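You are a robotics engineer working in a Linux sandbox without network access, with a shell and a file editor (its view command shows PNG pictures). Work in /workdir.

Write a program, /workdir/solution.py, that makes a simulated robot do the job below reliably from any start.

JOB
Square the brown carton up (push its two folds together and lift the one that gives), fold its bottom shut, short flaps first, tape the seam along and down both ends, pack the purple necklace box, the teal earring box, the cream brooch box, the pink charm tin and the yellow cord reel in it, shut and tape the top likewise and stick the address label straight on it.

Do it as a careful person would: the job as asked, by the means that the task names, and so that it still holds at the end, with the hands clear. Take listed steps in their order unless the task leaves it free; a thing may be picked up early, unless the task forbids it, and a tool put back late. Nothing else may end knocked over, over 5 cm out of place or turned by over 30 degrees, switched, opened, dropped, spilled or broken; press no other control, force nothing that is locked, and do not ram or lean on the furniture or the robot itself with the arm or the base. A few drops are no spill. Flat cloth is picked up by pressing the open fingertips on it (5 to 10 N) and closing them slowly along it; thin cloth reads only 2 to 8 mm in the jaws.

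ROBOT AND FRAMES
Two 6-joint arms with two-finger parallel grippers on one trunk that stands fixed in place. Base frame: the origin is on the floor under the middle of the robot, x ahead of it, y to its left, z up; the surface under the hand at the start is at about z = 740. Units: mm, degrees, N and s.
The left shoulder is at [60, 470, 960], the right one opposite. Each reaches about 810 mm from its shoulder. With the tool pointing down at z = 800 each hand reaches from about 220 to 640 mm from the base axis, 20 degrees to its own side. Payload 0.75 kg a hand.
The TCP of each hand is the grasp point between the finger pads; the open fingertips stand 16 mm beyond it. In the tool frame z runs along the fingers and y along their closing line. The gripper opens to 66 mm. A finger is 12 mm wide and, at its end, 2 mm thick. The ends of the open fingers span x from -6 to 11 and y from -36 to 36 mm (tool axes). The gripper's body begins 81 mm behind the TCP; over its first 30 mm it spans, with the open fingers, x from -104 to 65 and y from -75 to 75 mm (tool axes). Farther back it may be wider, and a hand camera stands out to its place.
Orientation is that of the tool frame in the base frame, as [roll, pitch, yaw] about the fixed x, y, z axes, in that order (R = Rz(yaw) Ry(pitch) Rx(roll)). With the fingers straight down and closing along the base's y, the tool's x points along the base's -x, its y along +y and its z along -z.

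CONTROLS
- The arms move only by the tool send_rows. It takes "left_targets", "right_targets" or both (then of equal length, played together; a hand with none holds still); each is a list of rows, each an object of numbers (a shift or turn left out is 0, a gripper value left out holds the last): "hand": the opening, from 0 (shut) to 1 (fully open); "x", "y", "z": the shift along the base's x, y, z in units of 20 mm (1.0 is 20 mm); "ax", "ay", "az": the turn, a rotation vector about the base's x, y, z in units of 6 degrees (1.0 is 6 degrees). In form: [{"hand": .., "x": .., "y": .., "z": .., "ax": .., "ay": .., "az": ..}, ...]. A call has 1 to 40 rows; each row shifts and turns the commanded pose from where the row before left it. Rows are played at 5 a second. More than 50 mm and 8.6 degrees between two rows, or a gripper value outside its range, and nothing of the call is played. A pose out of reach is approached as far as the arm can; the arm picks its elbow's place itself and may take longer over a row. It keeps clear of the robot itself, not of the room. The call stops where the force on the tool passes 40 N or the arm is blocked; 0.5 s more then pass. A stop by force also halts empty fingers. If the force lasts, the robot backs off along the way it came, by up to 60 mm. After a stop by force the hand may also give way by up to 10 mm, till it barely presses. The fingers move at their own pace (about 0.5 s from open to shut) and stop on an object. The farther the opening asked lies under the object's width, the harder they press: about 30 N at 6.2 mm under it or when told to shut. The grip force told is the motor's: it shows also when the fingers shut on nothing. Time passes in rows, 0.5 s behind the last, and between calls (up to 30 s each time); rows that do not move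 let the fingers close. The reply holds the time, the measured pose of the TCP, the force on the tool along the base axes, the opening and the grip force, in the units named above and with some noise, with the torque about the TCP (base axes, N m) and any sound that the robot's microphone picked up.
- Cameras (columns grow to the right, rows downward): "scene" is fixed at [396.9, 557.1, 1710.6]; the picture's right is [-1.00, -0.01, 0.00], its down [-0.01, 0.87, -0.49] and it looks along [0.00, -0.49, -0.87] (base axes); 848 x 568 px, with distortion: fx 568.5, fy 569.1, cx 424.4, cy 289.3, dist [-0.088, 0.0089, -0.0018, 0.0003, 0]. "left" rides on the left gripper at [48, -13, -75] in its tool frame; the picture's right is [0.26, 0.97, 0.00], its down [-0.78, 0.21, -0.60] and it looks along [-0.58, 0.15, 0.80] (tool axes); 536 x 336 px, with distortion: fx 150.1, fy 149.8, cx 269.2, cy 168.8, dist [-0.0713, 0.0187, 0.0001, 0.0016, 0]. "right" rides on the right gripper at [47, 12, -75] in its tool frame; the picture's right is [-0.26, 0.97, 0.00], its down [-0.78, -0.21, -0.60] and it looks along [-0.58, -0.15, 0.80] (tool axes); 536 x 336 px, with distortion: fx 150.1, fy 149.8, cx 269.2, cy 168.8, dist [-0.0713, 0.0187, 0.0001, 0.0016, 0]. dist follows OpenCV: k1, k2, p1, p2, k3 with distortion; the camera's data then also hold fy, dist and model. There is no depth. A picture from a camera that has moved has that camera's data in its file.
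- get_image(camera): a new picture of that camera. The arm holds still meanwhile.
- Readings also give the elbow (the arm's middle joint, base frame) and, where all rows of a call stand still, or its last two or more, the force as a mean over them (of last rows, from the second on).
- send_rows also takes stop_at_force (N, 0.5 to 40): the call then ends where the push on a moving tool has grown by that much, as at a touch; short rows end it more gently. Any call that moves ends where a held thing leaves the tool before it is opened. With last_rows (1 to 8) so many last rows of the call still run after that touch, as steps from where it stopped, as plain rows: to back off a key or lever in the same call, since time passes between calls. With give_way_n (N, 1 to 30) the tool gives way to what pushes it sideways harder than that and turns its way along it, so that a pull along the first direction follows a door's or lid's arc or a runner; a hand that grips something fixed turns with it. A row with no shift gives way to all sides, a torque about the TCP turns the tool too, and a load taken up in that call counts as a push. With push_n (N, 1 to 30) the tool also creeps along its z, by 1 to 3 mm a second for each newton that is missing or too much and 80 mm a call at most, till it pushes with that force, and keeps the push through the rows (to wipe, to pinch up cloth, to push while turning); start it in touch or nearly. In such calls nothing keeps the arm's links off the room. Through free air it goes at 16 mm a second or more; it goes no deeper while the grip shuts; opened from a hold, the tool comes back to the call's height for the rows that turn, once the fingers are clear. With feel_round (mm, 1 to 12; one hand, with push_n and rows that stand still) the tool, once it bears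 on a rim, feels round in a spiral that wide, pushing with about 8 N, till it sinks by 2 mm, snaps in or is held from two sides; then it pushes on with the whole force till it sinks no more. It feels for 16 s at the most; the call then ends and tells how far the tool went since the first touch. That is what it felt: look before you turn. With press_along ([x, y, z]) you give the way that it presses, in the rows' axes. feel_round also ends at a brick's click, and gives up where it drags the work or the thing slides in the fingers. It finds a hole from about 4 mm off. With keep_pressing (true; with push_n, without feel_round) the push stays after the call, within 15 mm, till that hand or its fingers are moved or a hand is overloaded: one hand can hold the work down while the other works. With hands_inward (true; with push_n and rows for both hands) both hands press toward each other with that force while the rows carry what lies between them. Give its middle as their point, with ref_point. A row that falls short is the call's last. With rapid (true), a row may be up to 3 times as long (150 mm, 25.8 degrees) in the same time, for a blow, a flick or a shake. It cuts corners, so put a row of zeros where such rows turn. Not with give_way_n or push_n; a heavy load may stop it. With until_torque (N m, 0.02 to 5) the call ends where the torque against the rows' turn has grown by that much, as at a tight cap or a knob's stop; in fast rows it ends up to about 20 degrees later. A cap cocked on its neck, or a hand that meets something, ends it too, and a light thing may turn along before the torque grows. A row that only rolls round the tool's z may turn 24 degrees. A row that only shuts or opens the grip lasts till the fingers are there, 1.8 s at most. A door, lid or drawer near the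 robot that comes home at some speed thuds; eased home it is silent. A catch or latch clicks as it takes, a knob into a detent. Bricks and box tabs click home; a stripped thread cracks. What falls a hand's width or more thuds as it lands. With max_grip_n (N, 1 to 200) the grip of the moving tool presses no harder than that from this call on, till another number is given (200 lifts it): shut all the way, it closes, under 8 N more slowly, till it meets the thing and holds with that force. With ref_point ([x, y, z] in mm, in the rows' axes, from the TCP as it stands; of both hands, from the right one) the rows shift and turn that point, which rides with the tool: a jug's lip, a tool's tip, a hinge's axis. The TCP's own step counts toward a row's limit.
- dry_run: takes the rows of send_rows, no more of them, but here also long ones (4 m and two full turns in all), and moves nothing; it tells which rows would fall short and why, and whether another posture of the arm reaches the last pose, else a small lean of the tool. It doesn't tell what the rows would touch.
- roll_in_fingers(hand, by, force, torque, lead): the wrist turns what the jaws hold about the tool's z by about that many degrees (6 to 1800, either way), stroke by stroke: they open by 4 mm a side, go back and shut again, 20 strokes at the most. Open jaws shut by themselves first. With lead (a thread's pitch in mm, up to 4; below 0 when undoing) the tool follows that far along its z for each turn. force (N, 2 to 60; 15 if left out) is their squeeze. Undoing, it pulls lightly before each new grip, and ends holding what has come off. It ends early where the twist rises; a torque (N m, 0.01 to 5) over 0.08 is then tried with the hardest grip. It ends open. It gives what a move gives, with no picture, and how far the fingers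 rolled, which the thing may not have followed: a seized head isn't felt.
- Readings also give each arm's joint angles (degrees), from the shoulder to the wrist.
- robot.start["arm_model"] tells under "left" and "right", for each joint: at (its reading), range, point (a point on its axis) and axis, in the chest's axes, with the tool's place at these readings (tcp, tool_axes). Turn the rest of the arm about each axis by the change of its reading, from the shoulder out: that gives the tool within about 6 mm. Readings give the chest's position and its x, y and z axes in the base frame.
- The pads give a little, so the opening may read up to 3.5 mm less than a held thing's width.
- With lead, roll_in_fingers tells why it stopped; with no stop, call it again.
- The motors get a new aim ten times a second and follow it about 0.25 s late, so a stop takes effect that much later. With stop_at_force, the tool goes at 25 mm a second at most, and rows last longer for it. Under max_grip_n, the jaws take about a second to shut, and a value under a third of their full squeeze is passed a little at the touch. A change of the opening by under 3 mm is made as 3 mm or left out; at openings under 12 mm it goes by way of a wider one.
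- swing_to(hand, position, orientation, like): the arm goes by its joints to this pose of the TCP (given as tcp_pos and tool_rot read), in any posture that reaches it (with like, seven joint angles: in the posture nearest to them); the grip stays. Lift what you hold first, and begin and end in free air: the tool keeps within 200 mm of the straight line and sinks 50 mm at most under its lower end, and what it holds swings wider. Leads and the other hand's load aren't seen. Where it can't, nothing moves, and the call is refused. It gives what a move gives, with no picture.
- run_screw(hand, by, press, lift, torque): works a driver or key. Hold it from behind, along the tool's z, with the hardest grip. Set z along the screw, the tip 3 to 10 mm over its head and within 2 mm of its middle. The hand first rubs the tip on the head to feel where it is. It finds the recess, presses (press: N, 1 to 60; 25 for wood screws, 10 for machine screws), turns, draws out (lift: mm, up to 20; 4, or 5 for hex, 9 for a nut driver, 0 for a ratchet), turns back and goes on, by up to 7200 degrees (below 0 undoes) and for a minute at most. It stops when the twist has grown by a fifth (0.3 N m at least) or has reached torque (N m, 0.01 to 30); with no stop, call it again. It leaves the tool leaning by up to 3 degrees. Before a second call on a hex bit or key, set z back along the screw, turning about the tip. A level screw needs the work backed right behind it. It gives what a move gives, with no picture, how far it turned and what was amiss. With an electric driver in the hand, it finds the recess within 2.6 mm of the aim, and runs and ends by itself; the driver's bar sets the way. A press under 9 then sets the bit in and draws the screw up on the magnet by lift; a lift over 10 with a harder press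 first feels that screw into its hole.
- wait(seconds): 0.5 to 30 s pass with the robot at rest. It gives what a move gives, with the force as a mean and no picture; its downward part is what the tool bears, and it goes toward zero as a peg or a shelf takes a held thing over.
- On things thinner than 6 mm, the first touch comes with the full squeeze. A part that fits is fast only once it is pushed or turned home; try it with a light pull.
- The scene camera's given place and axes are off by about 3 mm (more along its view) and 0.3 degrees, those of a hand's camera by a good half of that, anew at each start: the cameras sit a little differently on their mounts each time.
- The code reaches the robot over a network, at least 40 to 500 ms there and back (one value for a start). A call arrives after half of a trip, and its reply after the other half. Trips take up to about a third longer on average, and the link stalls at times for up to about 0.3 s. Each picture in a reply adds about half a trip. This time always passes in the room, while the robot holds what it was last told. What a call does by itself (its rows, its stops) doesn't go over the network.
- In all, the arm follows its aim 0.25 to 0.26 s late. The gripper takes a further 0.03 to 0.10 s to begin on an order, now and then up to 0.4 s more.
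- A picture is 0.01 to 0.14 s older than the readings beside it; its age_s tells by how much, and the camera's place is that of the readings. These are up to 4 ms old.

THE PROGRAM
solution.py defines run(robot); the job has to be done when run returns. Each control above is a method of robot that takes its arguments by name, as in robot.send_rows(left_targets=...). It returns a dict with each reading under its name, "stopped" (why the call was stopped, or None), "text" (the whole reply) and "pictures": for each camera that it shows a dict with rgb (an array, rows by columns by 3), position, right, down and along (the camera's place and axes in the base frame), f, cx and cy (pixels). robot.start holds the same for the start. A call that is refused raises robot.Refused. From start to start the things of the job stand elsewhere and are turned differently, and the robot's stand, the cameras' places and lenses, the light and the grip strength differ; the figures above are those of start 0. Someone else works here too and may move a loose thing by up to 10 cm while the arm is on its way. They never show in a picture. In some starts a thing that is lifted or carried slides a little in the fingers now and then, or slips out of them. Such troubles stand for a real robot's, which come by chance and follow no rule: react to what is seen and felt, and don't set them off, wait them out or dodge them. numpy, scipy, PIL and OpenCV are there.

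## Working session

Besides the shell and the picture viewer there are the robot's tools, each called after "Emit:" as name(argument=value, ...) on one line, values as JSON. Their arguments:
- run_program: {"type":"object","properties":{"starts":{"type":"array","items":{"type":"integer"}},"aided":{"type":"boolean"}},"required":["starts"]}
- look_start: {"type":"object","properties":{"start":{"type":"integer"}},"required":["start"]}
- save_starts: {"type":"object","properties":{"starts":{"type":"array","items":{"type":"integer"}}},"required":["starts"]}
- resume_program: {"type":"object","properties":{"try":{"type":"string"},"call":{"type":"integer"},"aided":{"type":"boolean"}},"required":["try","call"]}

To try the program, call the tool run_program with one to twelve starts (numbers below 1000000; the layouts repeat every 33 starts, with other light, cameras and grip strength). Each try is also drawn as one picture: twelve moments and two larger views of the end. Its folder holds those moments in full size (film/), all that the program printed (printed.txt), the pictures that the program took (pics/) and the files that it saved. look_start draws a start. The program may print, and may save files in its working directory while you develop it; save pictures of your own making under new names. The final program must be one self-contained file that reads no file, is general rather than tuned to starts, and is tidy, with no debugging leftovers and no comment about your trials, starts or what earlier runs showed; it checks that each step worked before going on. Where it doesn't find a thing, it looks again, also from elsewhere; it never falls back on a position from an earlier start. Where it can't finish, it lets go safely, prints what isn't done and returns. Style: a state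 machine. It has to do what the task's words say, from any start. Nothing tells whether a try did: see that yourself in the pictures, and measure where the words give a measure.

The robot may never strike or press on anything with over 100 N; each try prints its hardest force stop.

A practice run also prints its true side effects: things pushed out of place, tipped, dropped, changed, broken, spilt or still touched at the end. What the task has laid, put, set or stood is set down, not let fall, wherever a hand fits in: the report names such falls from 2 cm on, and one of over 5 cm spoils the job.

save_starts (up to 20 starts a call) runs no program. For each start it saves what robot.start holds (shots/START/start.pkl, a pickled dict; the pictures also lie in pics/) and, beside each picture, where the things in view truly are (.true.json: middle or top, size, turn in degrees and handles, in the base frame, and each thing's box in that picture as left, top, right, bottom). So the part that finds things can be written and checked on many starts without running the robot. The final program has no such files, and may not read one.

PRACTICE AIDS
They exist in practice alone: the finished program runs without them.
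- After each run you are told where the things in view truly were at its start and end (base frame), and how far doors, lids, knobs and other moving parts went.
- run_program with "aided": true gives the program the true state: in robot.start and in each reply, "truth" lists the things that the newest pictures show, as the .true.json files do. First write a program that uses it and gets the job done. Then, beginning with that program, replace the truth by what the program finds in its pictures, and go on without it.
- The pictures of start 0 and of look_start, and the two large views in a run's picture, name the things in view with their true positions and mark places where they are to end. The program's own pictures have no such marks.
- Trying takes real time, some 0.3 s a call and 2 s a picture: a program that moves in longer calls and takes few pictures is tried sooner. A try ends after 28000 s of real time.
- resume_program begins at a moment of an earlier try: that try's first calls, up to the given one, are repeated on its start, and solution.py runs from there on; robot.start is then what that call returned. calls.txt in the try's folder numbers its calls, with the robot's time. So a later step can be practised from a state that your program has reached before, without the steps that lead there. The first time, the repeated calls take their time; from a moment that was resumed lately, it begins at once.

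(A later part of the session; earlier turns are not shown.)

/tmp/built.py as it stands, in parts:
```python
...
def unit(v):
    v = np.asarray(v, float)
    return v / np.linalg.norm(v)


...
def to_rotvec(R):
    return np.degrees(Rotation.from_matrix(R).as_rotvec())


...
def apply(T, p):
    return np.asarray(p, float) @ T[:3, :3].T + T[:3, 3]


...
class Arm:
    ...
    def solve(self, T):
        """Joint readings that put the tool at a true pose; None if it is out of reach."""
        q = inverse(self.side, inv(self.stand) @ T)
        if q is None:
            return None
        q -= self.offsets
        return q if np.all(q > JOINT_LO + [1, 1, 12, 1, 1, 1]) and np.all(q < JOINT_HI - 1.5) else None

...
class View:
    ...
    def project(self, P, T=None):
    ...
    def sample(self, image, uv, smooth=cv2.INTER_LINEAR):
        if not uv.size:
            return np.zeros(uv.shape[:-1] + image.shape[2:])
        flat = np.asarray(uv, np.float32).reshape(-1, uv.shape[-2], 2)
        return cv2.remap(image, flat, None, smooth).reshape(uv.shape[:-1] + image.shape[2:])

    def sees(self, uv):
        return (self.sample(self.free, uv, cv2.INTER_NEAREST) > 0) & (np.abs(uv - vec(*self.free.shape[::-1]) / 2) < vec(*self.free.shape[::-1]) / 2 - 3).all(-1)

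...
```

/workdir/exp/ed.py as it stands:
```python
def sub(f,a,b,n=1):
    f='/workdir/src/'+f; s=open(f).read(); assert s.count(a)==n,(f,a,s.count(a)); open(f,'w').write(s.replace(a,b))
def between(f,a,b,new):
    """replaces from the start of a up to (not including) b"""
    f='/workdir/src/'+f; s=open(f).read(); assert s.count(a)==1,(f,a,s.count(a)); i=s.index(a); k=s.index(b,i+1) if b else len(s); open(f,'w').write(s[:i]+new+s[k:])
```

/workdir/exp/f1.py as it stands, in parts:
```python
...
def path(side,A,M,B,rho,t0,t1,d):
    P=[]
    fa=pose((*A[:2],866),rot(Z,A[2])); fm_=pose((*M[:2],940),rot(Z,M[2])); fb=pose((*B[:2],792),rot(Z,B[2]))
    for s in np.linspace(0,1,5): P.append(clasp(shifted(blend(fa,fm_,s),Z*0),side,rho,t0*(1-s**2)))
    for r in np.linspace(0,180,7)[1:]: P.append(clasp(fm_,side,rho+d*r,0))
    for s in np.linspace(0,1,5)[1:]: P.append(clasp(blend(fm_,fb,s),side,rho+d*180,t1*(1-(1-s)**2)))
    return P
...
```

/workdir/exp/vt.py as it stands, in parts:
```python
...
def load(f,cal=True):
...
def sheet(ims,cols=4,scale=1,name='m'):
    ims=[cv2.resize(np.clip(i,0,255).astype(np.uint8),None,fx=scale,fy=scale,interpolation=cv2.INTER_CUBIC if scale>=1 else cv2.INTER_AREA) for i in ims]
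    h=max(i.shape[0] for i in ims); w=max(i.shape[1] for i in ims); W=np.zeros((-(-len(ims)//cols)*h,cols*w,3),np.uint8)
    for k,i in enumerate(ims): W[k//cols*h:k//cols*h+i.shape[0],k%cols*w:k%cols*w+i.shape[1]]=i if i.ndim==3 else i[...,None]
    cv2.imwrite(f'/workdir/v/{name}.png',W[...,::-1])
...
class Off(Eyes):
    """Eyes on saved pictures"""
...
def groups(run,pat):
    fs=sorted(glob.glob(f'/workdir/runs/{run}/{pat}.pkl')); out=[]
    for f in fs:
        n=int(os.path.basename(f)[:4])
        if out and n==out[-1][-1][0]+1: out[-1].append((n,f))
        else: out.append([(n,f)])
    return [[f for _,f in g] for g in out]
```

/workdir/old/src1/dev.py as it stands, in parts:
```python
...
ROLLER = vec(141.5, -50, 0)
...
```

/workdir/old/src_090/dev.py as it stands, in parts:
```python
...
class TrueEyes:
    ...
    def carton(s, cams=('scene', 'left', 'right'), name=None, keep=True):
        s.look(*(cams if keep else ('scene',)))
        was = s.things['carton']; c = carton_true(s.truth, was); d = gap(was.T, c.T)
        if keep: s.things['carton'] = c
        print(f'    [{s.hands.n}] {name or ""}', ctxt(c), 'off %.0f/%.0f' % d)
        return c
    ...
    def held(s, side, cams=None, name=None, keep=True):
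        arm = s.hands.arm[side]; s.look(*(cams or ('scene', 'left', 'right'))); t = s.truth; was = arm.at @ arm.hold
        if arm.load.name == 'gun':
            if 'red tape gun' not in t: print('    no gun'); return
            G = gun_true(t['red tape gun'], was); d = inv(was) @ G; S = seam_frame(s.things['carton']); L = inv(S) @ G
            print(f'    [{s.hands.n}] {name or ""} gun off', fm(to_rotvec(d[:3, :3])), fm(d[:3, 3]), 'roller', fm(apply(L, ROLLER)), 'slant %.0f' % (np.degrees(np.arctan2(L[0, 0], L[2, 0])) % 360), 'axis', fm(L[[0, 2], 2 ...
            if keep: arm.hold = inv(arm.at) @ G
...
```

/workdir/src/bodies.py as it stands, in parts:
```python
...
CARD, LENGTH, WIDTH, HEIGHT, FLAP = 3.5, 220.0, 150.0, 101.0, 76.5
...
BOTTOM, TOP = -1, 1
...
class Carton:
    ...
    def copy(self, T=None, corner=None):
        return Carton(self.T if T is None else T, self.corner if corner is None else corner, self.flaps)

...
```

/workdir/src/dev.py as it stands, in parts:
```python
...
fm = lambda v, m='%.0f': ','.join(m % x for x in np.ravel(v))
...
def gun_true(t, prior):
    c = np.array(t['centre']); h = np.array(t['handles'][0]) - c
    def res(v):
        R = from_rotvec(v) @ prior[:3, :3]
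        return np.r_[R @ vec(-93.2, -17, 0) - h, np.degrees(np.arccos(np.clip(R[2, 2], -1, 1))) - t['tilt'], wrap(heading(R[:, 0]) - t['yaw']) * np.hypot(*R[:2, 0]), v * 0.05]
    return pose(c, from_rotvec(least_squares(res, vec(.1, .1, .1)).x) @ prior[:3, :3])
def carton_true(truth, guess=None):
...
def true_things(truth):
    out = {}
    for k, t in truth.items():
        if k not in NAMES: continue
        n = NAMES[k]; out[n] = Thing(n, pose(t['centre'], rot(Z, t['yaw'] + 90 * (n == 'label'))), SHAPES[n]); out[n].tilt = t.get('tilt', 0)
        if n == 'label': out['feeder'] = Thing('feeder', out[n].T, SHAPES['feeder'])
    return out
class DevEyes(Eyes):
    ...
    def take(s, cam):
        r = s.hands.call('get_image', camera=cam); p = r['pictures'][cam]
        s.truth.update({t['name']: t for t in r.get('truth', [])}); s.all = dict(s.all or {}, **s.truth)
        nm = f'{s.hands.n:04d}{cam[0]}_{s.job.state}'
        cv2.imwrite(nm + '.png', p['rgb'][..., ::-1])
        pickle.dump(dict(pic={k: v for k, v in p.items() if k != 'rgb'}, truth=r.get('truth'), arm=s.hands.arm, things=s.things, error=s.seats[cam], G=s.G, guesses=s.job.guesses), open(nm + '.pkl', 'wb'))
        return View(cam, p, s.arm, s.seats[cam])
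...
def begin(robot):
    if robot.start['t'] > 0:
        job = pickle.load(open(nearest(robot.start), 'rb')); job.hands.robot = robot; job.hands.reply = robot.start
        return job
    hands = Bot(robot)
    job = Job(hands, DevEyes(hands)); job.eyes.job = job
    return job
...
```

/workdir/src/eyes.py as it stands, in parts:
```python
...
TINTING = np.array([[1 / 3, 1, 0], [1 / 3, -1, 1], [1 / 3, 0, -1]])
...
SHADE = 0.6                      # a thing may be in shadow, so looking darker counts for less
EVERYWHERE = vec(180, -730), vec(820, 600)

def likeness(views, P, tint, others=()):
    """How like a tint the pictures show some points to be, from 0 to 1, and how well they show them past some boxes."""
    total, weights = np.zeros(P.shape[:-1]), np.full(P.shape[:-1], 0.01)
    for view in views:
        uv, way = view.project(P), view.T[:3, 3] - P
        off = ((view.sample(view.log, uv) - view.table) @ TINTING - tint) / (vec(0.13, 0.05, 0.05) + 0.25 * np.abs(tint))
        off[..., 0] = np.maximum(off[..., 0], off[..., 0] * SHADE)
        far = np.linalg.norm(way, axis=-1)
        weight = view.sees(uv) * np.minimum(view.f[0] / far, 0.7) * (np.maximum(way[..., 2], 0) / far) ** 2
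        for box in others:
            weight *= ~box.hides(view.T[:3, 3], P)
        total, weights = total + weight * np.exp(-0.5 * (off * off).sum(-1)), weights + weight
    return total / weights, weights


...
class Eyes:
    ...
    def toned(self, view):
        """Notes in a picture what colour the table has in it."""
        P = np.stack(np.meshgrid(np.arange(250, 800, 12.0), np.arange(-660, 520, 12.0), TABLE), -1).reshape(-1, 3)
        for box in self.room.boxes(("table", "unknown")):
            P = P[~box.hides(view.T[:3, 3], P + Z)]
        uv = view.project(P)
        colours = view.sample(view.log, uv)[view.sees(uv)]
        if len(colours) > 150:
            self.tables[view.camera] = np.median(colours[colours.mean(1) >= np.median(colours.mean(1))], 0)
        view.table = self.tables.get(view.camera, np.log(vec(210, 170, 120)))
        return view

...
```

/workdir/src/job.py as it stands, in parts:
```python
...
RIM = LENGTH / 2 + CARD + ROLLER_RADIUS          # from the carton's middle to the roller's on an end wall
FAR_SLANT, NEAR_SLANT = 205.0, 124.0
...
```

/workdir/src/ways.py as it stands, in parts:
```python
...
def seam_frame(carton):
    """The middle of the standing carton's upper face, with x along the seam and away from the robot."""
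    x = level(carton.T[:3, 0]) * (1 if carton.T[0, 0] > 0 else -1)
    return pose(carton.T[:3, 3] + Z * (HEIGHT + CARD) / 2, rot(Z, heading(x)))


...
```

```bash
cd /workdir/exp; cat > u4.py <<'E'
from vt import *
R=pickle.load(open('u3.pkl','rb'))
for run in sorted({r[0] for r in R}):
    out=run+' '
    for cam,pat in (('l','take_goods'),('r','fetch_*'),('s','take_goods')):
        fs=sorted(glob.glob(f'/workdir/runs/{run}/0*{cam}_{pat}.pkl'))[:4]
        t=[np.exp(Off([load(f)]).vs[0].table)-12 for f in fs]
        if t: out+=f' {cam} {fm(np.max(t,0))}'
    print(out)
run='108_start65'
for g in groups(run,'0*take_goods')[:30:2]:
    vs=[load(f) for f in g]; e=Off(vs); th=true_things(e.truth); v=vs[1]; out=v.name[:5]+' '+fm(np.exp(v.table)-12)+' fingers '+fm(np.median(v.rgb[(v.free==0)&(v.rgb.max(-1)<150)],0))
    for n in GOODS:
        if n not in th or th[n].T[2,3]>775 or th[n].T[1,3]<150: continue
        box,tint=MARKS[n][0]; P=apply(e.G@th[n].T@box.T,np.array([(x,y,1) for x in np.linspace(-.6,.6,7) for y in np.linspace(-.6,.6,7)])*box.half); uv=v.project(P); ok=v.sees(uv)
        if ok.sum()>20: c=np.median(v.sample(v.log,uv)[ok],0); out+=f' | {n[:4]} {fm(np.exp(c)-12)}>{fm(np.exp(c-tint@np.linalg.inv(TINTING))-12)}'
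    print(out)
E
python3 u4.py
```

```text
104_start12  l 247,225,182 r 254,239,187 s 246,214,164
104_start14  l 254,234,188 r 254,224,180 s 254,239,194
104_start15  l 254,218,163 r 229,191,144 s 212,181,136
104_start16  l 212,178,135 r 217,181,134 s 180,152,119
104_start17  l 249,204,155 r 255,254,199 s 236,200,154
104_start19  l 242,218,170 r 236,202,153 s 226,189,140
104_start20  l 202,175,136 r 192,161,117 s 201,165,121
104_start21  l 255,221,162 r 242,208,159 s 226,198,153
104_start22  l 241,200,146 r 246,205,149 s 212,170,121
104_start23  l 253,217,172 r 243,206,162 s 225,189,151
107_start1  l 231,184,134 r 235,194,149 s 226,195,153
107_start11  l 221,186,150 r 207,181,145 s 208,173,139
107_start13  l 190,163,123 r 206,173,128 s 224,191,142
107_start24  l 235,195,142 r 254,254,195 s 245,210,158
107_start25  l 213,175,125 r 231,179,123 s 192,159,114
107_start26  l 192,153,111 r 232,189,139 s 216,179,131
107_start27  l 215,180,131 r 235,187,135 s 215,174,127
107_start28  l 253,200,146 r 209,175,129 s 217,180,131
107_start29  l 243,204,154 r 248,214,167 s 215,188,150
107_start30  l 254,214,159 r 219,185,135 s 214,164,115
107_start31  l 222,186,135 r 247,211,155 s 215,181,133
108_start33  l 202,165,116 r 237,193,137 s 222,186,134
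108_start36  l 253,229,186 r 241,206,159 s 252,218,170
108_start37  l 251,213,164 r 235,204,158 s 151,128,98
108_start38  l 220,178,131 r 234,196,146 s 227,186,137
108_start39  l 222,189,148 r 253,217,165 s 194,171,135
108_start40  l 227,174,120 r 212,170,119 s 178,146,103
108_start41  l 238,205,157 r 254,227,173 s 226,189,141
108_start43  l 200,161,113 r 242,192,133 s 201,163,114
108_start46  l 202,172,131 r 214,187,142 s 202,174,133
108_start60  l 254,218,157 r 237,202,149 s 234,198,149
108_start65  l 254,254,253 r 225,187,135 s 199,159,114
0394l 254,254,238 fingers 54,46,41 | neck 209,146,178>332,288,208 | earr 123,196,191>311,239,182 | char 254,254,254>232,205,167
0429l 254,254,229 fingers 57,48,42 | earr 132,236,234>333,287,223 | broo 254,254,254>232,205,167 | cord 125,115,112>343,277,207
0454l 255,255,247 fingers 62,53,46 | earr 142,252,250>359,306,239 | broo 254,254,254>232,205,167 | cord 136,125,121>371,299,223
0479l 255,254,236 fingers 59,50,44 | earr 136,243,240>342,295,230 | broo 254,254,254>232,205,167 | cord 130,120,116>355,288,214
0514l 254,254,253 fingers 63,54,48 | broo 254,254,254>232,205,167 | char 254,254,254>232,205,167
0547l 254,254,241 fingers 61,52,45 | char 255,255,254>232,205,167 | cord 131,122,119>357,292,219
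0556l 254,254,237 fingers 60,51,45 | char 254,254,254>232,205,167 | cord 131,120,119>357,289,219
0565l 255,255,237 fingers 60,51,45 | char 254,254,254>232,205,167 | cord 131,122,119>358,291,220
0592l 254,254,229 fingers 57,49,43 | char 254,254,254>232,204,167 | cord 126,116,114>345,278,210
0601l 254,254,244 fingers 62,53,46 | char 254,254,255>232,205,167 | cord 135,125,122>368,298,225
0610l 254,254,238 fingers 60,51,45 | char 255,255,255>232,205,167 | cord 131,120,118>357,289,219
0637l 254,254,230 fingers 61,51,44 | char 254,255,255>232,205,167 | cord 126,117,114>346,280,210
0646l 254,254,249 fingers 66,57,49 | char 255,254,255>232,205,167 | cord 139,128,124>377,305,228
0655l 254,254,222 fingers 58,49,42 | char 254,254,254>232,205,167 | cord 122,112,111>335,269,205
0688l 254,254,242 fingers 64,55,48 | cord 167,156,153>451,369,279
```

```bash
cd /workdir/src; cat > /tmp/e.py <<'E'
from ed import *
sub('eyes.py','''        off = ((view.sample(view.log, uv) - view.table) @ TINTING - tint) / (vec(0.13, 0.05, 0.05) + 0.25 * np.abs(tint))
''','''        colour = np.minimum(view.table + np.linalg.solve(TINTING.T, tint), GLARE)
        off = (view.sample(view.log, uv) - colour) @ TINTING / (vec(0.13, 0.05, 0.05) + 0.25 * np.abs(tint))
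''')
sub('eyes.py','''EVERYWHERE =''','''GLARE = math.log(254 + 12)       # the brightest that a picture can show
EVERYWHERE =''')
sub('eyes.py','''        """Notes in a picture what colour the table has in it."""''','''        """Notes in a picture what colour the table has in it, or would have if the picture were not overexposed."""''')
sub('eyes.py','''            self.tables[view.camera] = np.median(colours[colours.mean(1) >= np.median(colours.mean(1))], 0)
''','''            self.tables[view.camera] = tone = np.median(colours[colours.mean(1) >= np.median(colours.mean(1))], 0)
            for k, warmer in ((1, 0.23), (0, 0.16)):
                if tone[k] > GLARE - 0.02:
                    tone[k] = max(tone[k], tone[k + 1] + warmer)
''')
E
PYTHONPATH=../exp python3 /tmp/e.py; cd ../exp; OMP_NUM_THREADS=1 python3 u3.py
```

```text
necklace box 86 good col 0.59,0.67,0.90 share 0.15,0.17,0.26 bad col 0.00,0.00,0.00 share 0.00,0.00,0.00
earring box 66 good col 0.48,0.66,1.01 share 0.11,0.15,0.25 bad col 0.00,0.00,0.00 share 0.00,0.00,0.00
brooch box 60 good col 0.18,0.47,0.97 share 0.22,0.25,0.34 bad col 0.00,0.26,0.61 share 0.00,0.06,0.12
charm tin 82 good col 0.18,0.36,0.89 share 0.10,0.12,0.18 bad col 0.00,0.52,0.53 share 0.00,0.05,0.06
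cord reel 67 good col 0.27,0.47,0.77 share 0.23,0.25,0.36 bad col 0.36,0.67,0.68 share 0.05,0.16,0.17
104_start21 0475 charm tin 249,195,143 0.03,0.18,0.15 0.01,0.12,0.05
108_start40 0462 charm tin 235,183,128 0.03,0.30,0.10 0.01,0.21,0.03
108_start40 0487 charm tin 233,178,122 0.05,0.45,0.10 0.01,0.18,0.04
107_start28 0455 charm tin 246,194,141 0.05,0.32,0.17 0.01,0.19,0.06
108_start43 0539 charm tin 201,163,118 0.06,0.42,0.13 0.01,0.17,0.04
104_start22 0440 charm tin 235,195,144 0.06,0.48,0.12 0.00,0.00,0.00
104_start15 0458 charm tin 253,212,160 0.06,0.31,0.20 0.00,0.20,0.02
107_start24 0526 charm tin 223,189,139 0.07,0.36,0.19 0.01,0.21,0.02
108_start38 0500 charm tin 188,150,108 0.07,0.68,0.10 0.00,0.00,0.00
104_start21 0442 brooch box 255,211,154 0.07,0.18,0.40 0.00,0.00,0.00
108_start40 0395 earring box 219,167,114 0.08,0.48,0.16 0.00,0.00,0.00
107_start29 0494 charm tin 232,195,149 0.08,0.59,0.13 0.00,0.00,0.00
108_start65 0433 earring box 379,321,253 0.08,0.70,0.11 0.00,0.00,0.00
108_start38 0469 charm tin 218,176,127 0.08,0.60,0.14 0.00,0.00,0.00
104_start20 0479 charm tin 187,166,128 0.09,0.57,0.15 0.00,0.23,0.01
104_start23 0495 earring box 250,212,167 0.09,0.81,0.11 0.00,0.00,0.00
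108_start65 0601 charm tin 366,310,244 0.09,0.76,0.12 0.02,0.53,0.03
108_start65 0746 cord reel 354,300,236 0.29,0.79,0.36 0.11,0.65,0.17
108_start65 0646 charm tin 373,316,249 0.09,0.76,0.12 0.01,0.53,0.02
108_start65 0754 cord reel 362,307,241 0.28,0.79,0.36 0.11,0.67,0.16
108_start39 0494 cord reel 203,176,140 0.13,0.39,0.34 0.05,0.39,0.13
108_start65 0818 cord reel 379,321,253 0.28,0.76,0.37 0.10,0.67,0.16
107_start11 0491 charm tin 197,165,132 0.09,0.65,0.15 0.00,0.00,0.00
108_start65 0721 cord reel 348,294,231 0.28,0.79,0.36 0.10,0.68,0.15
```

```bash
cd /workdir; cat runs/10[478]_start*/log.txt | grep " roll " | sed 's/.*roll //' | python3 -c "
import sys,collections,numpy as np
D=collections.defaultdict(list)
for l in sys.stdin:
    k,r=l.split(' rips '); a,b=r.split(' F '); D[k].append((int(a),float(b)))
for k,v in D.items():
    v=np.array(v); print(k,len(v),'rips',np.bincount(v[:,0].astype(int)),'F',np.percentile(v[:,1],(0,25,50,75,90,100)).round())
"; grep -h STOP runs/10[478]_start*/log.txt | wc -l; grep -A1 STOP runs/10[478]_start*/log.txt | cut -c1-150; sed -n 238,246p runs/108_start43/calls.txt; sed -n 54,75p runs/108_start43/log.txt | cut -c1-150
```

```text
((125.0, -38, 205.0),) -17 0.0 62 rips [ 0 40 22] F [18. 28. 30. 31. 32. 34.]
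((125.0, -10, 205.0),) -17 0.0 62 rips [ 0 56  6] F [13. 15. 16. 16. 19. 29.]
((125.0, 2, 205.0),) -17 0.0 62 rips [ 7 55] F [12. 15. 16. 21. 27. 30.]
((104.0, 11.5, 172.0),) 0.0 10 62 rips [ 1 61] F [ 8. 14. 18. 20. 22. 22.]
((22, 11.5, 163.42),) 0.0 10 124 rips [37 25  0  0 46 16] F [ 2.  9. 13. 15. 20. 22.]
((-100.0, 11.5, 150.0),) 0.0 10 62 rips [ 0  0  0  0  0  2 37 23] F [ 5. 17. 19. 21. 21. 24.]
((-125.0, -6, 124.0),) 13 0.0 61 rips [ 2 59] F [ 9. 25. 31. 35. 37. 39.]
((-125.0, -46, 124.0),) 13 0.0 61 rips [ 4  5 42 10] F [ 5.  8. 10. 12. 14. 34.]
26
runs/104_start16/log.txt:    [250] STOP stopped in row 1 (right hand): the force on the tool passed its limit at 40 N (the reading
runs/104_start16/log.txt-fetch_gun: stopped in row 1 (right hand): the force on the tool passed its limit at 40 N
--
runs/104_start18/log.txt:    [57] STOP stopped in row 6 (right hand): the force on the tool passed its limit at 40 N (the reading
runs/104_start18/log.txt-make_room: stopped in row 6 (right hand): the force on the tool passed its limit at 40 N
--
runs/104_start18/log.txt:    [226] STOP stopped in row 8 (right hand): the held thing left the tool; the commanded pose is now the
runs/104_start18/log.txt-fetch_gun: stopped in row 8 (right hand): the held thing left the tool; the commanded pose is now the measured one
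--
runs/104_start23/log.txt:    [246] STOP stopped in row 4 (right hand): the held thing left the tool; the commanded pose is now the
runs/104_start23/log.txt-fetch_gun: stopped in row 4 (right hand): the held thing left the tool; the commanded pose is now the measured one
--
runs/107_start24/log.txt:    [213] STOP stopped in row 3 (right hand): the held thing left the tool; the commanded pose is now the
runs/107_start24/log.txt-fetch_gun: stopped in row 3 (right hand): the held thing left the tool; the commanded pose is now the measured one
--
runs/107_start32/log.txt:    [31] STOP stopped in row 18 (right hand): the arm was blocked; the commanded pose is now the measure
runs/107_start32/log.txt:    [32] STOP stopped in row 4 (right hand): the arm was blocked; the commanded pose is now the measured
runs/107_start32/log.txt:    [36] STOP stopped in row 2 (right hand): the force on the tool passed its limit at 40 N (the reading
runs/107_start32/log.txt-  [36] SHORT | R p=304,-377,1029 e=-1,-0,-0 r=0,0,-0 F=-0,2,2 j=0
--
runs/107_start32/log.txt:    [70] STOP stopped in row 23 (right hand): the force on the tool passed its limit at 40 N (the readin
runs/107_start32/log.txt:    [71] STOP stopped in row 3 (right hand): the force on the tool passed its limit at 40 N (the reading
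runs/107_start32/log.txt:    [76] STOP stopped in row 2 (right hand): the force on the tool passed its limit at 40 N (the reading
runs/107_start32/log.txt-  [76] SHORT | R p=305,-379,1041 e=-0,0,0 r=0,-0,0 F=0,2,1 j=0
--
runs/107_start32/log.txt:    [109] STOP stopped in row 22 (right hand): the arm was blocked; the commanded pose is now the measure
runs/107_start32/log.txt:    [110] STOP stopped in row 3 (right hand): the force on the tool passed its limit at 40 N (the reading
runs/107_start32/log.txt:    [114] STOP stopped in row 2 (right hand): the force on the tool passed its limit at 40 N (the reading
runs/107_start32/log.txt-  [114] SHORT | R p=305,-377,1052 e=-1,-1,-0 r=0,0,-0 F=1,1,-0 j=0
--
runs/107_start32/log.txt:    [148] STOP stopped in row 20 (right hand): the arm was blocked; the commanded pose is now the measure
runs/107_start32/log.txt:    [149] STOP stopped in row 4 (right hand): the arm was blocked; the commanded pose is now the measured
runs/107_start32/log.txt:    [152] STOP stopped in row 2 (right hand): the force on the tool passed its limit at 40 N (the reading
runs/107_start32/log.txt-  [152] SHORT | R p=305,-377,1063 e=-0,-1,0 r=-0,-0,-0 F=-0,3,0 j=0
--
runs/107_start32/log.txt:    [185] STOP stopped in row 22 (right hand): the arm was blocked (upper arm on something outside); the 
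runs/107_start32/log.txt:    [186] STOP stopped in row 3 (right hand): the arm was blocked; the commanded pose is now the measured
runs/107_start32/log.txt:    [191] STOP stopped in row 2 (right hand): the arm was blocked (upper arm on something outside); the c
runs/107_start32/log.txt-  [191] SHORT | R p=305,-377,1076 e=-1,-0,-0 r=0,0,-0 F=-1,0,-1 j=0
--
runs/107_start32/log.txt:    [224] STOP stopped in row 22 (right hand): the arm was blocked (upper arm on something outside); the 
runs/107_start32/log.txt:    [227] STOP stopped in row 2 (right hand): the force on the tool passed its limit at 40 N (the reading
runs/107_start32/log.txt-  [227] SHORT | R p=305,-376,1090 e=-0,-0,-0 r=-0,0,-0 F=1,3,2 j=0
--
runs/108_start38/log.txt:    [473] STOP stopped in row 6 (left hand): the held thing left the tool; the commanded pose is now the 
runs/108_start38/log.txt-take_goods: stopped in row 6 (left hand): the held thing left the tool; the commanded pose is now the measured one
--
runs/108_start41/log.txt:    [446] STOP stopped in row 6 (left hand): the held thing left the tool; the commanded pose is now the 
runs/108_start41/log.txt-    [455] HELD NOT SEEN
--
runs/108_start43/log.txt:    [245] STOP stopped in row 6 (right hand): the force on the tool passed its limit at 40 N (the reading
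runs/108_start43/log.txt-tape_near_end: stopped in row 6 (right hand): the force on the tool passed its limit at 40 N
--
runs/108_start46/log.txt:    [481] STOP stopped in row 5 (left hand): the force on the tool passed its limit at 40 N (the readings
runs/108_start46/log.txt-take_goods: stopped in row 5 (left hand): the force on the tool passed its limit at 40 N
238 553.6 s send_rows
239 556.6 s send_rows
240 558.0 s wait
241 558.3 s get_image
242 558.8 s get_image
243 564.0 s send_rows
244 565.7 s send_rows
245 567.6 s send_rows
246 568.6 s send_rows
[313] t=700 tape_far_end
    [319] roll ((125.0, -38, 205.0),) -17 0.0 rips 1 F 27.8
    [320] roll ((125.0, -10, 205.0),) -17 0.0 rips 1 F 16.3
    [321] roll ((125.0, 2, 205.0),) -17 0.0 rips 1 F 18.8
[327] t=732 tape_seam
    [329] roll ((104.0, 11.5, 172.0),) 0.0 10 rips 1 F 16.2
    [330] roll ((22, 11.5, 163.42),) 0.0 10 rips 4 F 14.8
    [340] roll ((22, 11.5, 163.42),) 0.0 10 rips 0 F 18.5
    [342] roll ((-100.0, 11.5, 150.0),) 0.0 10 rips 7 F 21.5
[343] t=780 tape_near_end
    [350] roll ((-125.0, -6, 124.0),) 13 0.0 rips 1 F 13.0
    [351] roll ((-125.0, -46, 124.0),) 13 0.0 rips 2 F 10.0
    [353] heard: snap
[355] t=806 return_gun
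    [371] astray 10.1 0.2
    [377] c=368,-62,867 yaw=143 th=88 fl=90,95,90,95 off=2/0 0.23 
    [377] tape 5.9,5.7,5.8,5.9,5.8,5.8,5.6,5.4,5.1,5.1,4.7
[378] t=853 flip
    [378] chose 12 2.6
    [396] c=461,0,853 yaw=-180 th=87 fl=0,0,0,0 off=4/3 0.24 
[397] t=897 stand_upright
    [397] chose 1 13.3
```

```bash
cd /workdir; grep -B2 -A1 -- "-46, 124.0),) 13 0.0 rips [01]" runs/10[478]_start*/log.txt | grep -v "t=\|^--" | cut -c1-130; cat exp/j8.py
```

```text
runs/104_start15/log.txt-    [266] roll ((-125.0, -6, 124.0),) 13 0.0 rips 1 F 10.7
runs/104_start15/log.txt:    [267] roll ((-125.0, -46, 124.0),) 13 0.0 rips 0 F 33.1
runs/104_start17/log.txt-    [267] roll ((-125.0, -6, 124.0),) 13 0.0 rips 1 F 22.8
runs/104_start17/log.txt:    [268] roll ((-125.0, -46, 124.0),) 13 0.0 rips 0 F 32.2
runs/104_start19/log.txt-    [266] held gun moved 2/2 0.33 ERR 5,-9,1
runs/104_start19/log.txt-    [269] roll ((-125.0, -6, 124.0),) 13 0.0 rips 0 F 36.9
runs/104_start19/log.txt:    [270] roll ((-125.0, -46, 124.0),) 13 0.0 rips 1 F 8.9
runs/104_start19/log.txt-    [272] heard: snap
runs/104_start22/log.txt-    [248] roll ((-125.0, -6, 124.0),) 13 0.0 rips 1 F 25.2
runs/104_start22/log.txt:    [249] roll ((-125.0, -46, 124.0),) 13 0.0 rips 1 F 8.5
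runs/104_start22/log.txt-    [251] heard: snap
runs/104_start23/log.txt-    [335] roll ((-125.0, -6, 124.0),) 13 0.0 rips 0 F 32.3
runs/104_start23/log.txt:    [336] roll ((-125.0, -46, 124.0),) 13 0.0 rips 1 F 8.3
runs/107_start24/log.txt-    [304] roll ((-125.0, -6, 124.0),) 13 0.0 rips 1 F 27.3
runs/107_start24/log.txt:    [305] roll ((-125.0, -46, 124.0),) 13 0.0 rips 1 F 4.6
runs/107_start24/log.txt-    [307] heard: snap
runs/107_start27/log.txt-    [368] roll ((-125.0, -6, 124.0),) 13 0.0 rips 1 F 35.1
runs/107_start27/log.txt:    [369] roll ((-125.0, -46, 124.0),) 13 0.0 rips 1 F 6.9
runs/107_start27/log.txt-    [371] heard: snap
runs/107_start30/log.txt-    [732] roll ((-125.0, -6, 124.0),) 13 0.0 rips 1 F 9.2
runs/107_start30/log.txt:    [733] roll ((-125.0, -46, 124.0),) 13 0.0 rips 0 F 33.6
runs/108_start60/log.txt-    [265] held gun moved 2/3 0.30 ERR 4,7,-3
runs/108_start60/log.txt-    [268] roll ((-125.0, -6, 124.0),) 13 0.0 rips 1 F 25.6
runs/108_start60/log.txt:    [269] roll ((-125.0, -46, 124.0),) 13 0.0 rips 0 F 28.8
from j2 import *
ims=[]
for run in ('0','13','1','7'):
    fs=sorted(glob.glob(f'/workdir/runs/091_start{run}/0*.pkl')); st=[os.path.basename(f)[6:-4] for f in fs]
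    k1=st.index('flip')-3; k2=st.index('stand_upright'); k3=st.index('fetch_label')-3
    for lo,hi in ((k1,k2+6),(k3,len(fs))):
      V=[load(f) for f in fs[lo:hi]]
      for wall in SHORT:
        c=[]
        for v in V:
            t=carton_true(v.truth,v.d['things']['carton']); W=t.wall(wall); e=v.T[:3,3]-W[:3,3]; 
            P=apply(W,np.dstack([*np.meshgrid(np.arange(-80,80,1.),np.arange(60,-60,-1.)),np.full((120,160),2.)])[...,[0,2,1]]); uv=v.project(P)
            c.append((v.sees(uv).mean()**3*(unit(e)@W[:3,1])*v.f[0]/np.linalg.norm(e),v.name,v.sample(v.rgb,uv)))
        for q,n,im in sorted(c,key=lambda a:-a[0])[:2]:
            im=np.ascontiguousarray(im*1.4); cv2.putText(im,f'{run} {wall[0]} {n[:5]} {q:.2f}',(2,10),0,0.35,(255,255,255)); ims.append(im)
sheet(ims,8,1.2)
```

```bash
cd /workdir/exp; cat > tails.py <<'E'
from vt import *
ims=[]
for run in sys.argv[1:]:
    fs=sorted(glob.glob(f'/workdir/runs/{run}/0*.pkl')); st=[os.path.basename(f)[6:-4] for f in fs]
    k1=st.index('flip')-3; k2=st.index('stand_upright'); k3=st.index('fetch_label')-3
    for lo,hi in ((k1,k2+6),(k3,len(fs))):
      V=[load(f,False) for f in fs[lo:hi]]
      for wall in SHORT:
        c=[]
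        for v in V:
            if not any(k.startswith('brown') for k in v.truth): continue
            t=carton_true(v.truth,v.d['things']['carton']); W=v.d['G']@t.wall(wall); e=v.T[:3,3]-W[:3,3]; 
            P=apply(W,np.dstack([*np.meshgrid(np.arange(-80,80,1.),np.arange(60,-60,-1.)),np.full((120,160),2.)])[...,[0,2,1]]); uv=v.project(P)
            c.append((v.sees(uv).mean()**3*(unit(e)@W[:3,1])*v.f[0]/np.linalg.norm(e),v.name,v.sample(v.rgb,uv)))
        for q,n,im in sorted(c,key=lambda a:-a[0])[:2]:
            im=np.ascontiguousarray(im*120/im.mean()); cv2.putText(im,f'{run[-2:]} {wall[0]} {n[:5]} {q:.2f}',(2,10),0,0.35,(255,255,255)); ims.append(im)
sheet(ims,8,1.2)
E
python3 tails.py 104_start15 104_start17 104_start19 104_start23 107_start30 108_start60 108_start33
```

```text
/workdir/exp/tails.py:16: RuntimeWarning: invalid value encountered in divide
  im=np.ascontiguousarray(im*120/im.mean()); cv2.putText(im,f'{run[-2:]} {wall[0]} {n[:5]} {q:.2f}',(2,10),0,0.35,(255,255,255)); ims.append(im)
/workdir/exp/vt.py:19: RuntimeWarning: invalid value encountered in cast
  ims=[cv2.resize(np.clip(i,0,255).astype(np.uint8),None,fx=scale,fy=scale,interpolation=cv2.INTER_CUBIC if scale>=1 else cv2.INTER_AREA) for i in ims]
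```

View /workdir/v/m.png

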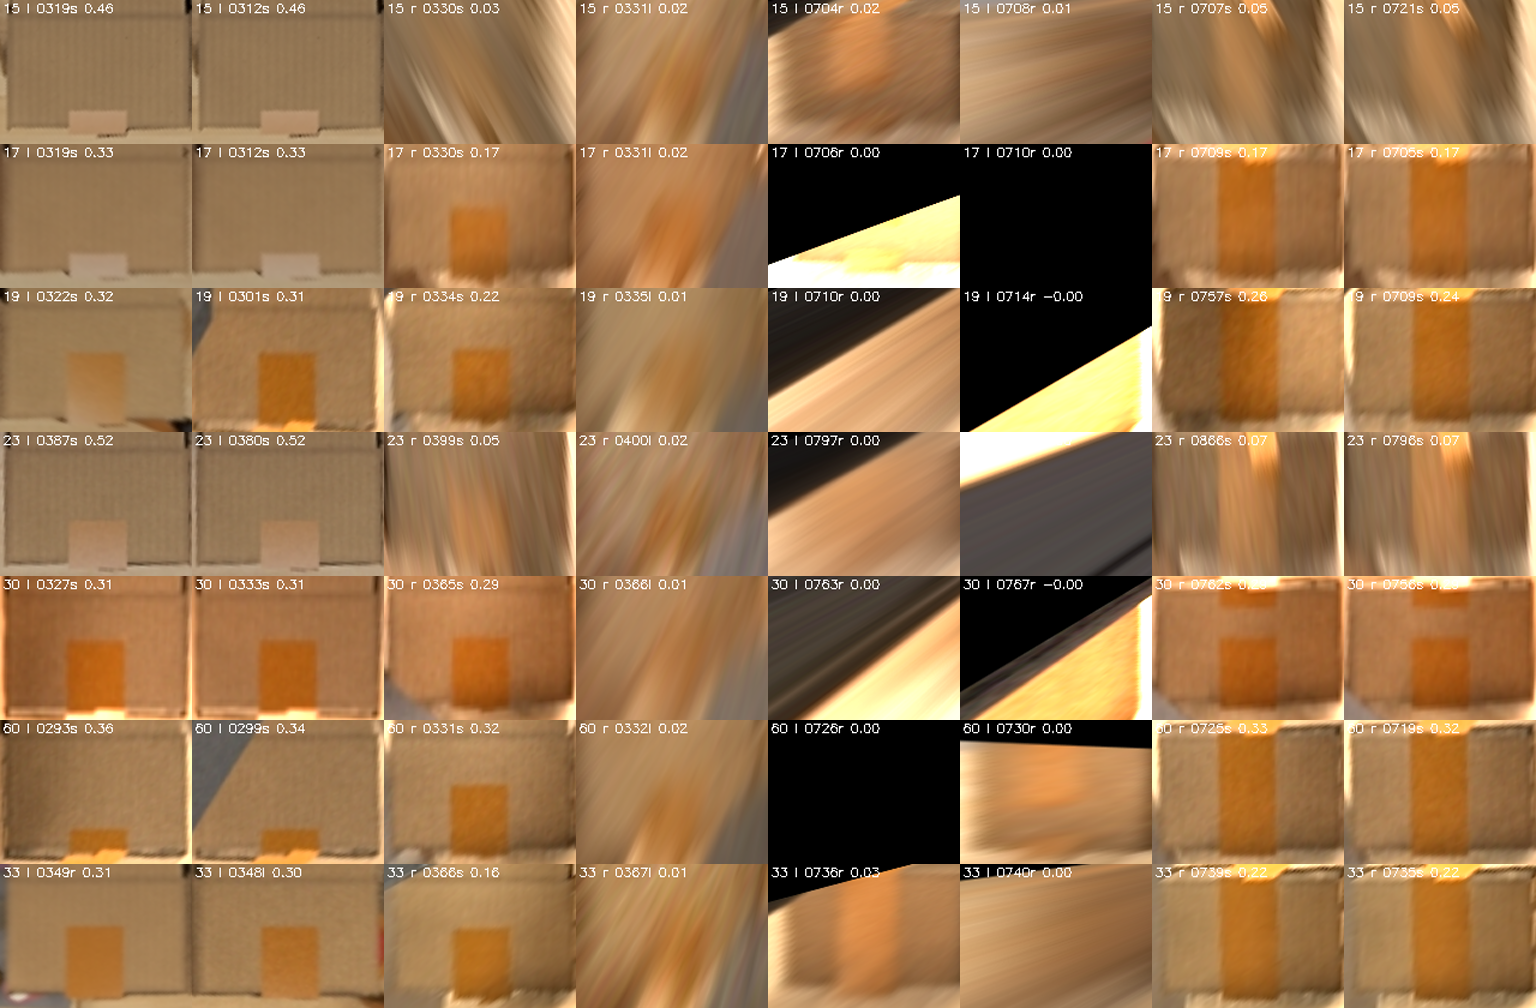

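```bash
cd /workdir; grep -h "tape_near_end" runs/108_start60/log.txt runs/104_start15/log.txt runs/107_start30/log.txt
cat >> src/dev.py <<'E'
def roller(j, tag=''):
    e = j.eyes; a = j.arm['right']; e.truth = {}; e.take('scene')
    if 'red tape gun' not in e.truth: e.take('right')
    c = carton_true(e.truth, j.carton.copy(inv(e.G) @ j.carton.T)); S = seam_frame(c); T = gun_true(e.truth['red tape gun'], a.at @ a.hold); M = inv(seam_frame(j.carton))
    print(tag, 'goal', fm(apply(M @ a.goal @ a.hold, ROLLER)), 'at', fm(apply(M @ a.at @ a.hold, ROLLER)), 'true', fm(apply(inv(S) @ T, ROLLER)), 'play', fm(to_rotvec((inv(a.at @ a.hold) @ e.G @ T)[:3, :3])), 'carton', fm((M @ e.G @ S)[:2, 3]), 'F', fm(M[:3, :3] @ a.force), 'rips', j.hands.heard['rip'])
E
cat > solution.py <<'E'
import sys; sys.path[:0]=['/workdir/src','/workdir/exp']
from vt import *
def run(robot):
    j=begin(robot); self=j
    def roll(*a,**k): j.roll(*a,**k); roller(j)
    j.note=lambda *a:None
    roller(j)
    roll((10 - LENGTH / 2, 15, 138), least=2)
    self.eyes.held("right"); roller(j)
    roll((6 - RIM, 16, 132), (-RIM - 4, 8, NEAR_SLANT), rest=0)
    roll((-RIM - 5, -6, NEAR_SLANT), rest=0)
    roll((-RIM, -6, NEAR_SLANT), along=13, least=5)
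    for z in (-16,-26,-36,-46): roll((-RIM, z, NEAR_SLANT), along=13, step=3)
    roll((-RIM-8,-46,NEAR_SLANT))
E
```

```text
[261] t=633 tape_near_end
[687] t=1587 tape_near_end
[259] t=566 tape_near_end
[663] t=1409 tape_near_end
[295] t=612 tape_near_end
[725] t=1473 tape_near_end
```

Emit:
resume_program(try="108_start60", call=261, aided=true)

```text
start 60: the program ran to its end; ended at 664 s after 23 calls; force stops 0; side effects: order carton back bottom is still touched; order gun is still touched; picture: runs/110_start60/film.png
truly, at the start (base frame, mm): brown carton middle [437.0, -24.0, 742.0], turned -77.0 degrees; purple necklace box middle [358.0, 336.0, 765.0], turned 54.0 degrees; brown carton inside top [393.0, -34.0, 818.0], turned -77.0 degrees; teal earring box middle [415.0, 241.0, 767.0], turned 54.0 degrees; cream brooch box middle [467.0, 319.0, 766.0], turned 54.0 degrees; pink charm tin middle [499.0, 186.0, 768.0], turned 57.0 degrees; yellow cord reel middle [550.0, 264.0, 769.0], turned 57.0 degrees; address label middle [410.0, -547.0, 815.0], turned -84.0 degrees; brown carton front bottom flap middle [350.0, -44.0, 742.0], turned to 0.0 degrees (shut 90.0, open 0.0); brown carton left bottom flap middle [346.0, -9.0, 748.0], turned to 0.0 degrees (shut 90.0, open 0.0); brown carton back bottom flap middle [384.0, -190.0, 751.0], turned to 0.0 degrees (shut 90.0, open 0.0); brown carton left wall middle [429.0, 11.0, 748.0], turned to 2.0 degrees (shut 90.0, open 0.0); brown carton back wall middle [470.0, -170.0, 751.0], turned to 178.0 degrees (shut 90.0, open 0.0); brown carton left top flap middle [511.0, 30.0, 748.0], turned to 0.0 degrees (shut 90.0, open 0.0); brown carton front top flap middle [523.0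, -4.0, 742.0], turned to 0.0 degrees (shut 90.0, open 0.0); brown carton back top flap middle [557.0, -150.0, 751.0], turned to 0.0 degrees (shut 90.0, open 0.0)
truly, at the end (base frame, mm): purple necklace box middle [358.0, 336.0, 765.0], turned 54.0 degrees; brown carton inside top [365.0, -59.0, 911.0], turned -35.0 degrees; teal earring box middle [415.0, 241.0, 767.0], turned 54.0 degrees; cream brooch box middle [467.0, 319.0, 766.0], turned 54.0 degrees; pink charm tin middle [499.0, 186.0, 768.0], turned 57.0 degrees; yellow cord reel middle [550.0, 264.0, 769.0], turned 57.0 degrees; address label middle [410.0, -547.0, 815.0], turned -84.0 degrees; brown carton back bottom flap middle [392.0, -30.0, 917.0], turned to 90.5 degrees (shut 90.0, open 0.0); brown carton back wall middle [414.0, 1.0, 866.0], turned to 92.5 degrees (shut 90.0, open 0.0); red tape gun middle [183.0, 68.0, 1022.0], turned -38.0 degrees; brown carton left bottom flap middle [306.0, -20.0, 909.0], turned to 96.3 degrees (shut 90.0, open 0.0); brown carton front bottom flap middle [343.0, -90.0, 917.0], turned to 90.3 degrees (shut 90.0, open 0.0); brown carton left wall middle [275.0, 3.0, 866.0], turned to 87.5 degrees (shut 90.0, open 0.0); brown carton back top flap middle [414.0, 1.0, 778.0], turned to -0.1 degrees (shut 90.0, open 0.0); brown carton left top flap middle [275.0, 3.0, 782.0], turned to 0.0 degrees (shut 90.0, open 0.0); grey project board middle [446.0, 278.0, 745.0], turned 57.0 degrees
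truly, parts that move: brown carton front bottom flap turns from 90 (shut) to 0 (open) degrees: 0 at the start, -1.5 to 90.5 on the way, 90.3 at the end; brown carton left bottom flap turns from 90 (shut) to 0 (open) degrees: 0 at the start, -1 to 161 on the way, 96.3 at the end; brown carton back bottom flap turns from 90 (shut) to 0 (open) degrees: 0 at the start, -1 to 90.5 on the way, 90.5 at the end; brown carton left wall turns from 90 (shut) to 0 (open) degrees: 2 at the start, 2 to 135 on the way, 87.5 at the end; brown carton back wall turns from 90 (shut) to 0 (open) degrees: 178 at the start, 45 to 178 on the way, 92.5 at the end; brown carton left top flap turns from 90 (shut) to 0 (open) degrees: 0 at the start, 0 to 0 on the way, 0 at the end; brown carton front top flap turns from 90 (shut) to 0 (open) degrees: 0 at the start, 0 to 5.8 on the way, 1.6 at the end; brown carton back top flap turns from 90 (shut) to 0 (open) degrees: 0 at the start, -0.2 to 2.8 on the way, -0.1 at the end
 goal -100,0,11 at -99,-1,8 true -93,-5,13 play -1,-2,1 carton -1,-0 F 11,-13,-5 rips 15
 goal -100,0,15 at -106,0,14 true -101,-3,19 play -1,-2,1 carton -1,-0 F 11,-12,-8 rips 15
    [267] held gun moved 1/3 0.30 ERR 4,6,-3
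 goal -97,4,17 at -102,4,16 true -101,-3,19 play -3,-2,-1 carton -1,-0 F 9,-10,-6 rips 15
 goal -129,0,8 at -134,1,5 true -133,-7,8 play -3,-2,-2 carton -1,-0 F 17,-15,-7 rips 15
 goal -130,0,-6 at -133,-2,-10 true -132,-9,-8 play -3,-2,-2 carton -1,-0 F -2,1,2 rips 15
 goal -125,0,-6 at -122,2,-6 true -125,-8,-7 play -3,-3,-3 carton -1,-0 F -21,11,1 rips 16
 goal -125,0,-16 at -121,6,-5 true -126,-6,-6 play -3,-4,-3 carton -1,-0 F -6,-3,8 rips 16
 goal -125,0,-26 at -122,9,-7 true -125,-6,-7 play -3,-5,-3 carton -1,-0 F -19,6,14 rips 16
 goal -125,0,-36 at -124,11,-9 true -125,-8,-7 play -3,-6,-2 carton -1,-0 F -19,6,17 rips 16
 goal -125,0,-46 at -126,14,-12 true -125,-7,-8 play -3,-7,-1 carton -1,-0 F -21,6,21 rips 16
 goal -133,0,-46 at -134,7,-22 true -126,-7,-9 play -0,-5,3 carton -0,-1 F 12,-12,3 rips 16
```

Emit:
resume_program(try="108_start43", call=238, aided=true)

```text
start 43: the program ran to its end; ended at 583 s after 23 calls; force stops 0; side effects: order carton back bottom is still touched; order gun is still touched; picture: runs/111_start43/film.png
truly, at the start (base frame, mm): brown carton middle [380.0, 63.0, 742.0], turned -89.0 degrees; purple necklace box middle [567.0, 317.0, 765.0], turned -113.0 degrees; brown carton inside top [335.0, 63.0, 818.0], turned -89.0 degrees; teal earring box middle [489.0, 396.0, 767.0], turned -113.0 degrees; cream brooch box middle [457.0, 307.0, 766.0], turned -113.0 degrees; pink charm tin middle [395.0, 429.0, 768.0], turned -110.0 degrees; yellow cord reel middle [363.0, 341.0, 769.0], turned -110.0 degrees; address label middle [354.0, -460.0, 815.0], turned -90.0 degrees; brown carton back wall middle [381.0, -86.0, 751.0], turned to 178.0 degrees (shut 90.0, open 0.0); brown carton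 back bottom flap middle [292.0, -87.0, 751.0], turned to 0.0 degrees (shut 90.0, open 0.0); brown carton front bottom flap middle [291.0, 63.0, 742.0], turned to 0.0 degrees (shut 90.0, open 0.0); brown carton left wall middle [380.0, 99.0, 748.0], turned to 2.0 degrees (shut 90.0, open 0.0); brown carton back top flap middle [470.0, -86.0, 751.0], turned to 0.0 degrees (shut 90.0, open 0.0); brown carton left bottom flap middle [295.0, 98.0, 748.0], turned to 0.0 degrees (shut 90.0, open 0.0); brown carton front top flap middle [469.0, 64.0, 742.0], turned to 0.0 degrees (shut 90.0, open 0.0); grey project board middle [468.0, 352.0, 745.0], turned -110.0 degrees
truly, at the end (base frame, mm): brown carton middle [312.0, -122.0, 866.0], turned -37.0 degrees; purple necklace box middle [567.0, 317.0, 765.0], turned -113.0 degrees; brown carton inside top [359.0, -60.0, 911.0], turned -37.0 degrees; teal earring box middle [489.0, 396.0, 767.0], turned -113.0 degrees; cream brooch box middle [457.0, 307.0, 766.0], turned -113.0 degrees; pink charm tin middle [395.0, 429.0, 768.0], turned -110.0 degrees; yellow cord reel middle [363.0, 341.0, 769.0], turned -110.0 degrees; address label middle [354.0, -460.0, 815.0], turned -90.0 degrees; brown carton back bottom flap middle [387.0, -34.0, 917.0], turned to 90.5 degrees (shut 90.0, open 0.0); brown carton back wall middle [411.0, -3.0, 866.0], turned to 92.6 degrees (shut 90.0, open 0.0); red tape gun middle [185.0, 73.0, 987.0], turned -38.0 degrees; brown carton left bottom flap middle [302.0, -19.0, 910.0], turned to 95.5 degrees (shut 90.0, open 0.0); brown carton front bottom flap middle [336.0, -91.0, 917.0], turned to 90.3 degrees (shut 90.0, open 0.0); brown carton left wall middle [273.0, 5.0, 866.0], turned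 to 87.4 degrees (shut 90.0, open 0.0); brown carton back top flap middle [410.0, -3.0, 778.0], turned to 0.6 degrees (shut 90.0, open 0.0); brown carton left top flap middle [273.0, 5.0, 782.0], turned to -0.0 degrees (shut 90.0, open 0.0)
truly, parts that move: brown carton back wall turns from 90 (shut) to 0 (open) degrees: 178 at the start, 45 to 178 on the way, 92.6 at the end; brown carton back bottom flap turns from 90 (shut) to 0 (open) degrees: 0 at the start, 0 to 90.5 on the way, 90.5 at the end; brown carton front bottom flap turns from 90 (shut) to 0 (open) degrees: 0 at the start, -0.4 to 90.4 on the way, 90.3 at the end; brown carton left wall turns from 90 (shut) to 0 (open) degrees: 2 at the start, 2 to 135 on the way, 87.4 at the end; brown carton back top flap turns from 90 (shut) to 0 (open) degrees: 0 at the start, -0.6 to 2.7 on the way, 0.6 at the end; brown carton left bottom flap turns from 90 (shut) to 0 (open) degrees: 0 at the start, -0.8 to 159.5 on the way, 95.5 at the end; brown carton front top flap turns from 90 (shut) to 0 (open) degrees: 0 at the start, 0 to 5.2 on the way, 0.3 at the end; brown carton left top flap turns from 90 (shut) to 0 (open) degrees: 0 at the start, 0 to 0 on the way, -0 at the end
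 goal -100,0,11 at -96,0,11 true -95,1,12 play -1,-0,-0 carton -1,-1 F 12,-14,-5 rips 17
 goal -100,0,15 at -102,-0,11 true -102,1,13 play -0,-0,-0 carton -1,-1 F 17,-20,-12 rips 17
 goal -100,2,15 at -102,2,11 true -102,1,13 play -1,-0,-0 carton -1,-1 F 17,-19,-12 rips 17
 goal -129,-0,8 at -132,-1,2 true -133,-2,1 play -1,-1,-1 carton -1,-1 F 25,-23,-10 rips 17
 goal -130,-0,-6 at -132,-2,-18 true -132,-2,-17 play -1,-1,-0 carton -1,-1 F -12,11,1 rips 17
 goal -125,-0,-6 at -116,2,-13 true -126,2,-22 play -2,-0,-5 carton -1,-1 F -31,24,-0 rips 18
 goal -125,-0,-16 at -116,2,-21 true -126,1,-30 play -1,-0,-5 carton -0,-1 F -29,22,-0 rips 18
 goal -125,-0,-26 at -115,3,-33 true -126,2,-43 play -1,-1,-5 carton -0,-1 F -24,18,1 rips 19
 goal -125,-0,-36 at -115,2,-40 true -125,2,-50 play -1,-0,-5 carton -0,-1 F -13,6,4 rips 19
 goal -125,-0,-46 at -114,1,-50 true -127,2,-61 play -1,-0,-6 carton -0,-1 F -9,3,4 rips 19
 goal -133,-0,-46 at -135,-2,-51 true -146,-1,-61 play -2,-0,-5 carton -0,-1 F 23,-21,-7 rips 19
```

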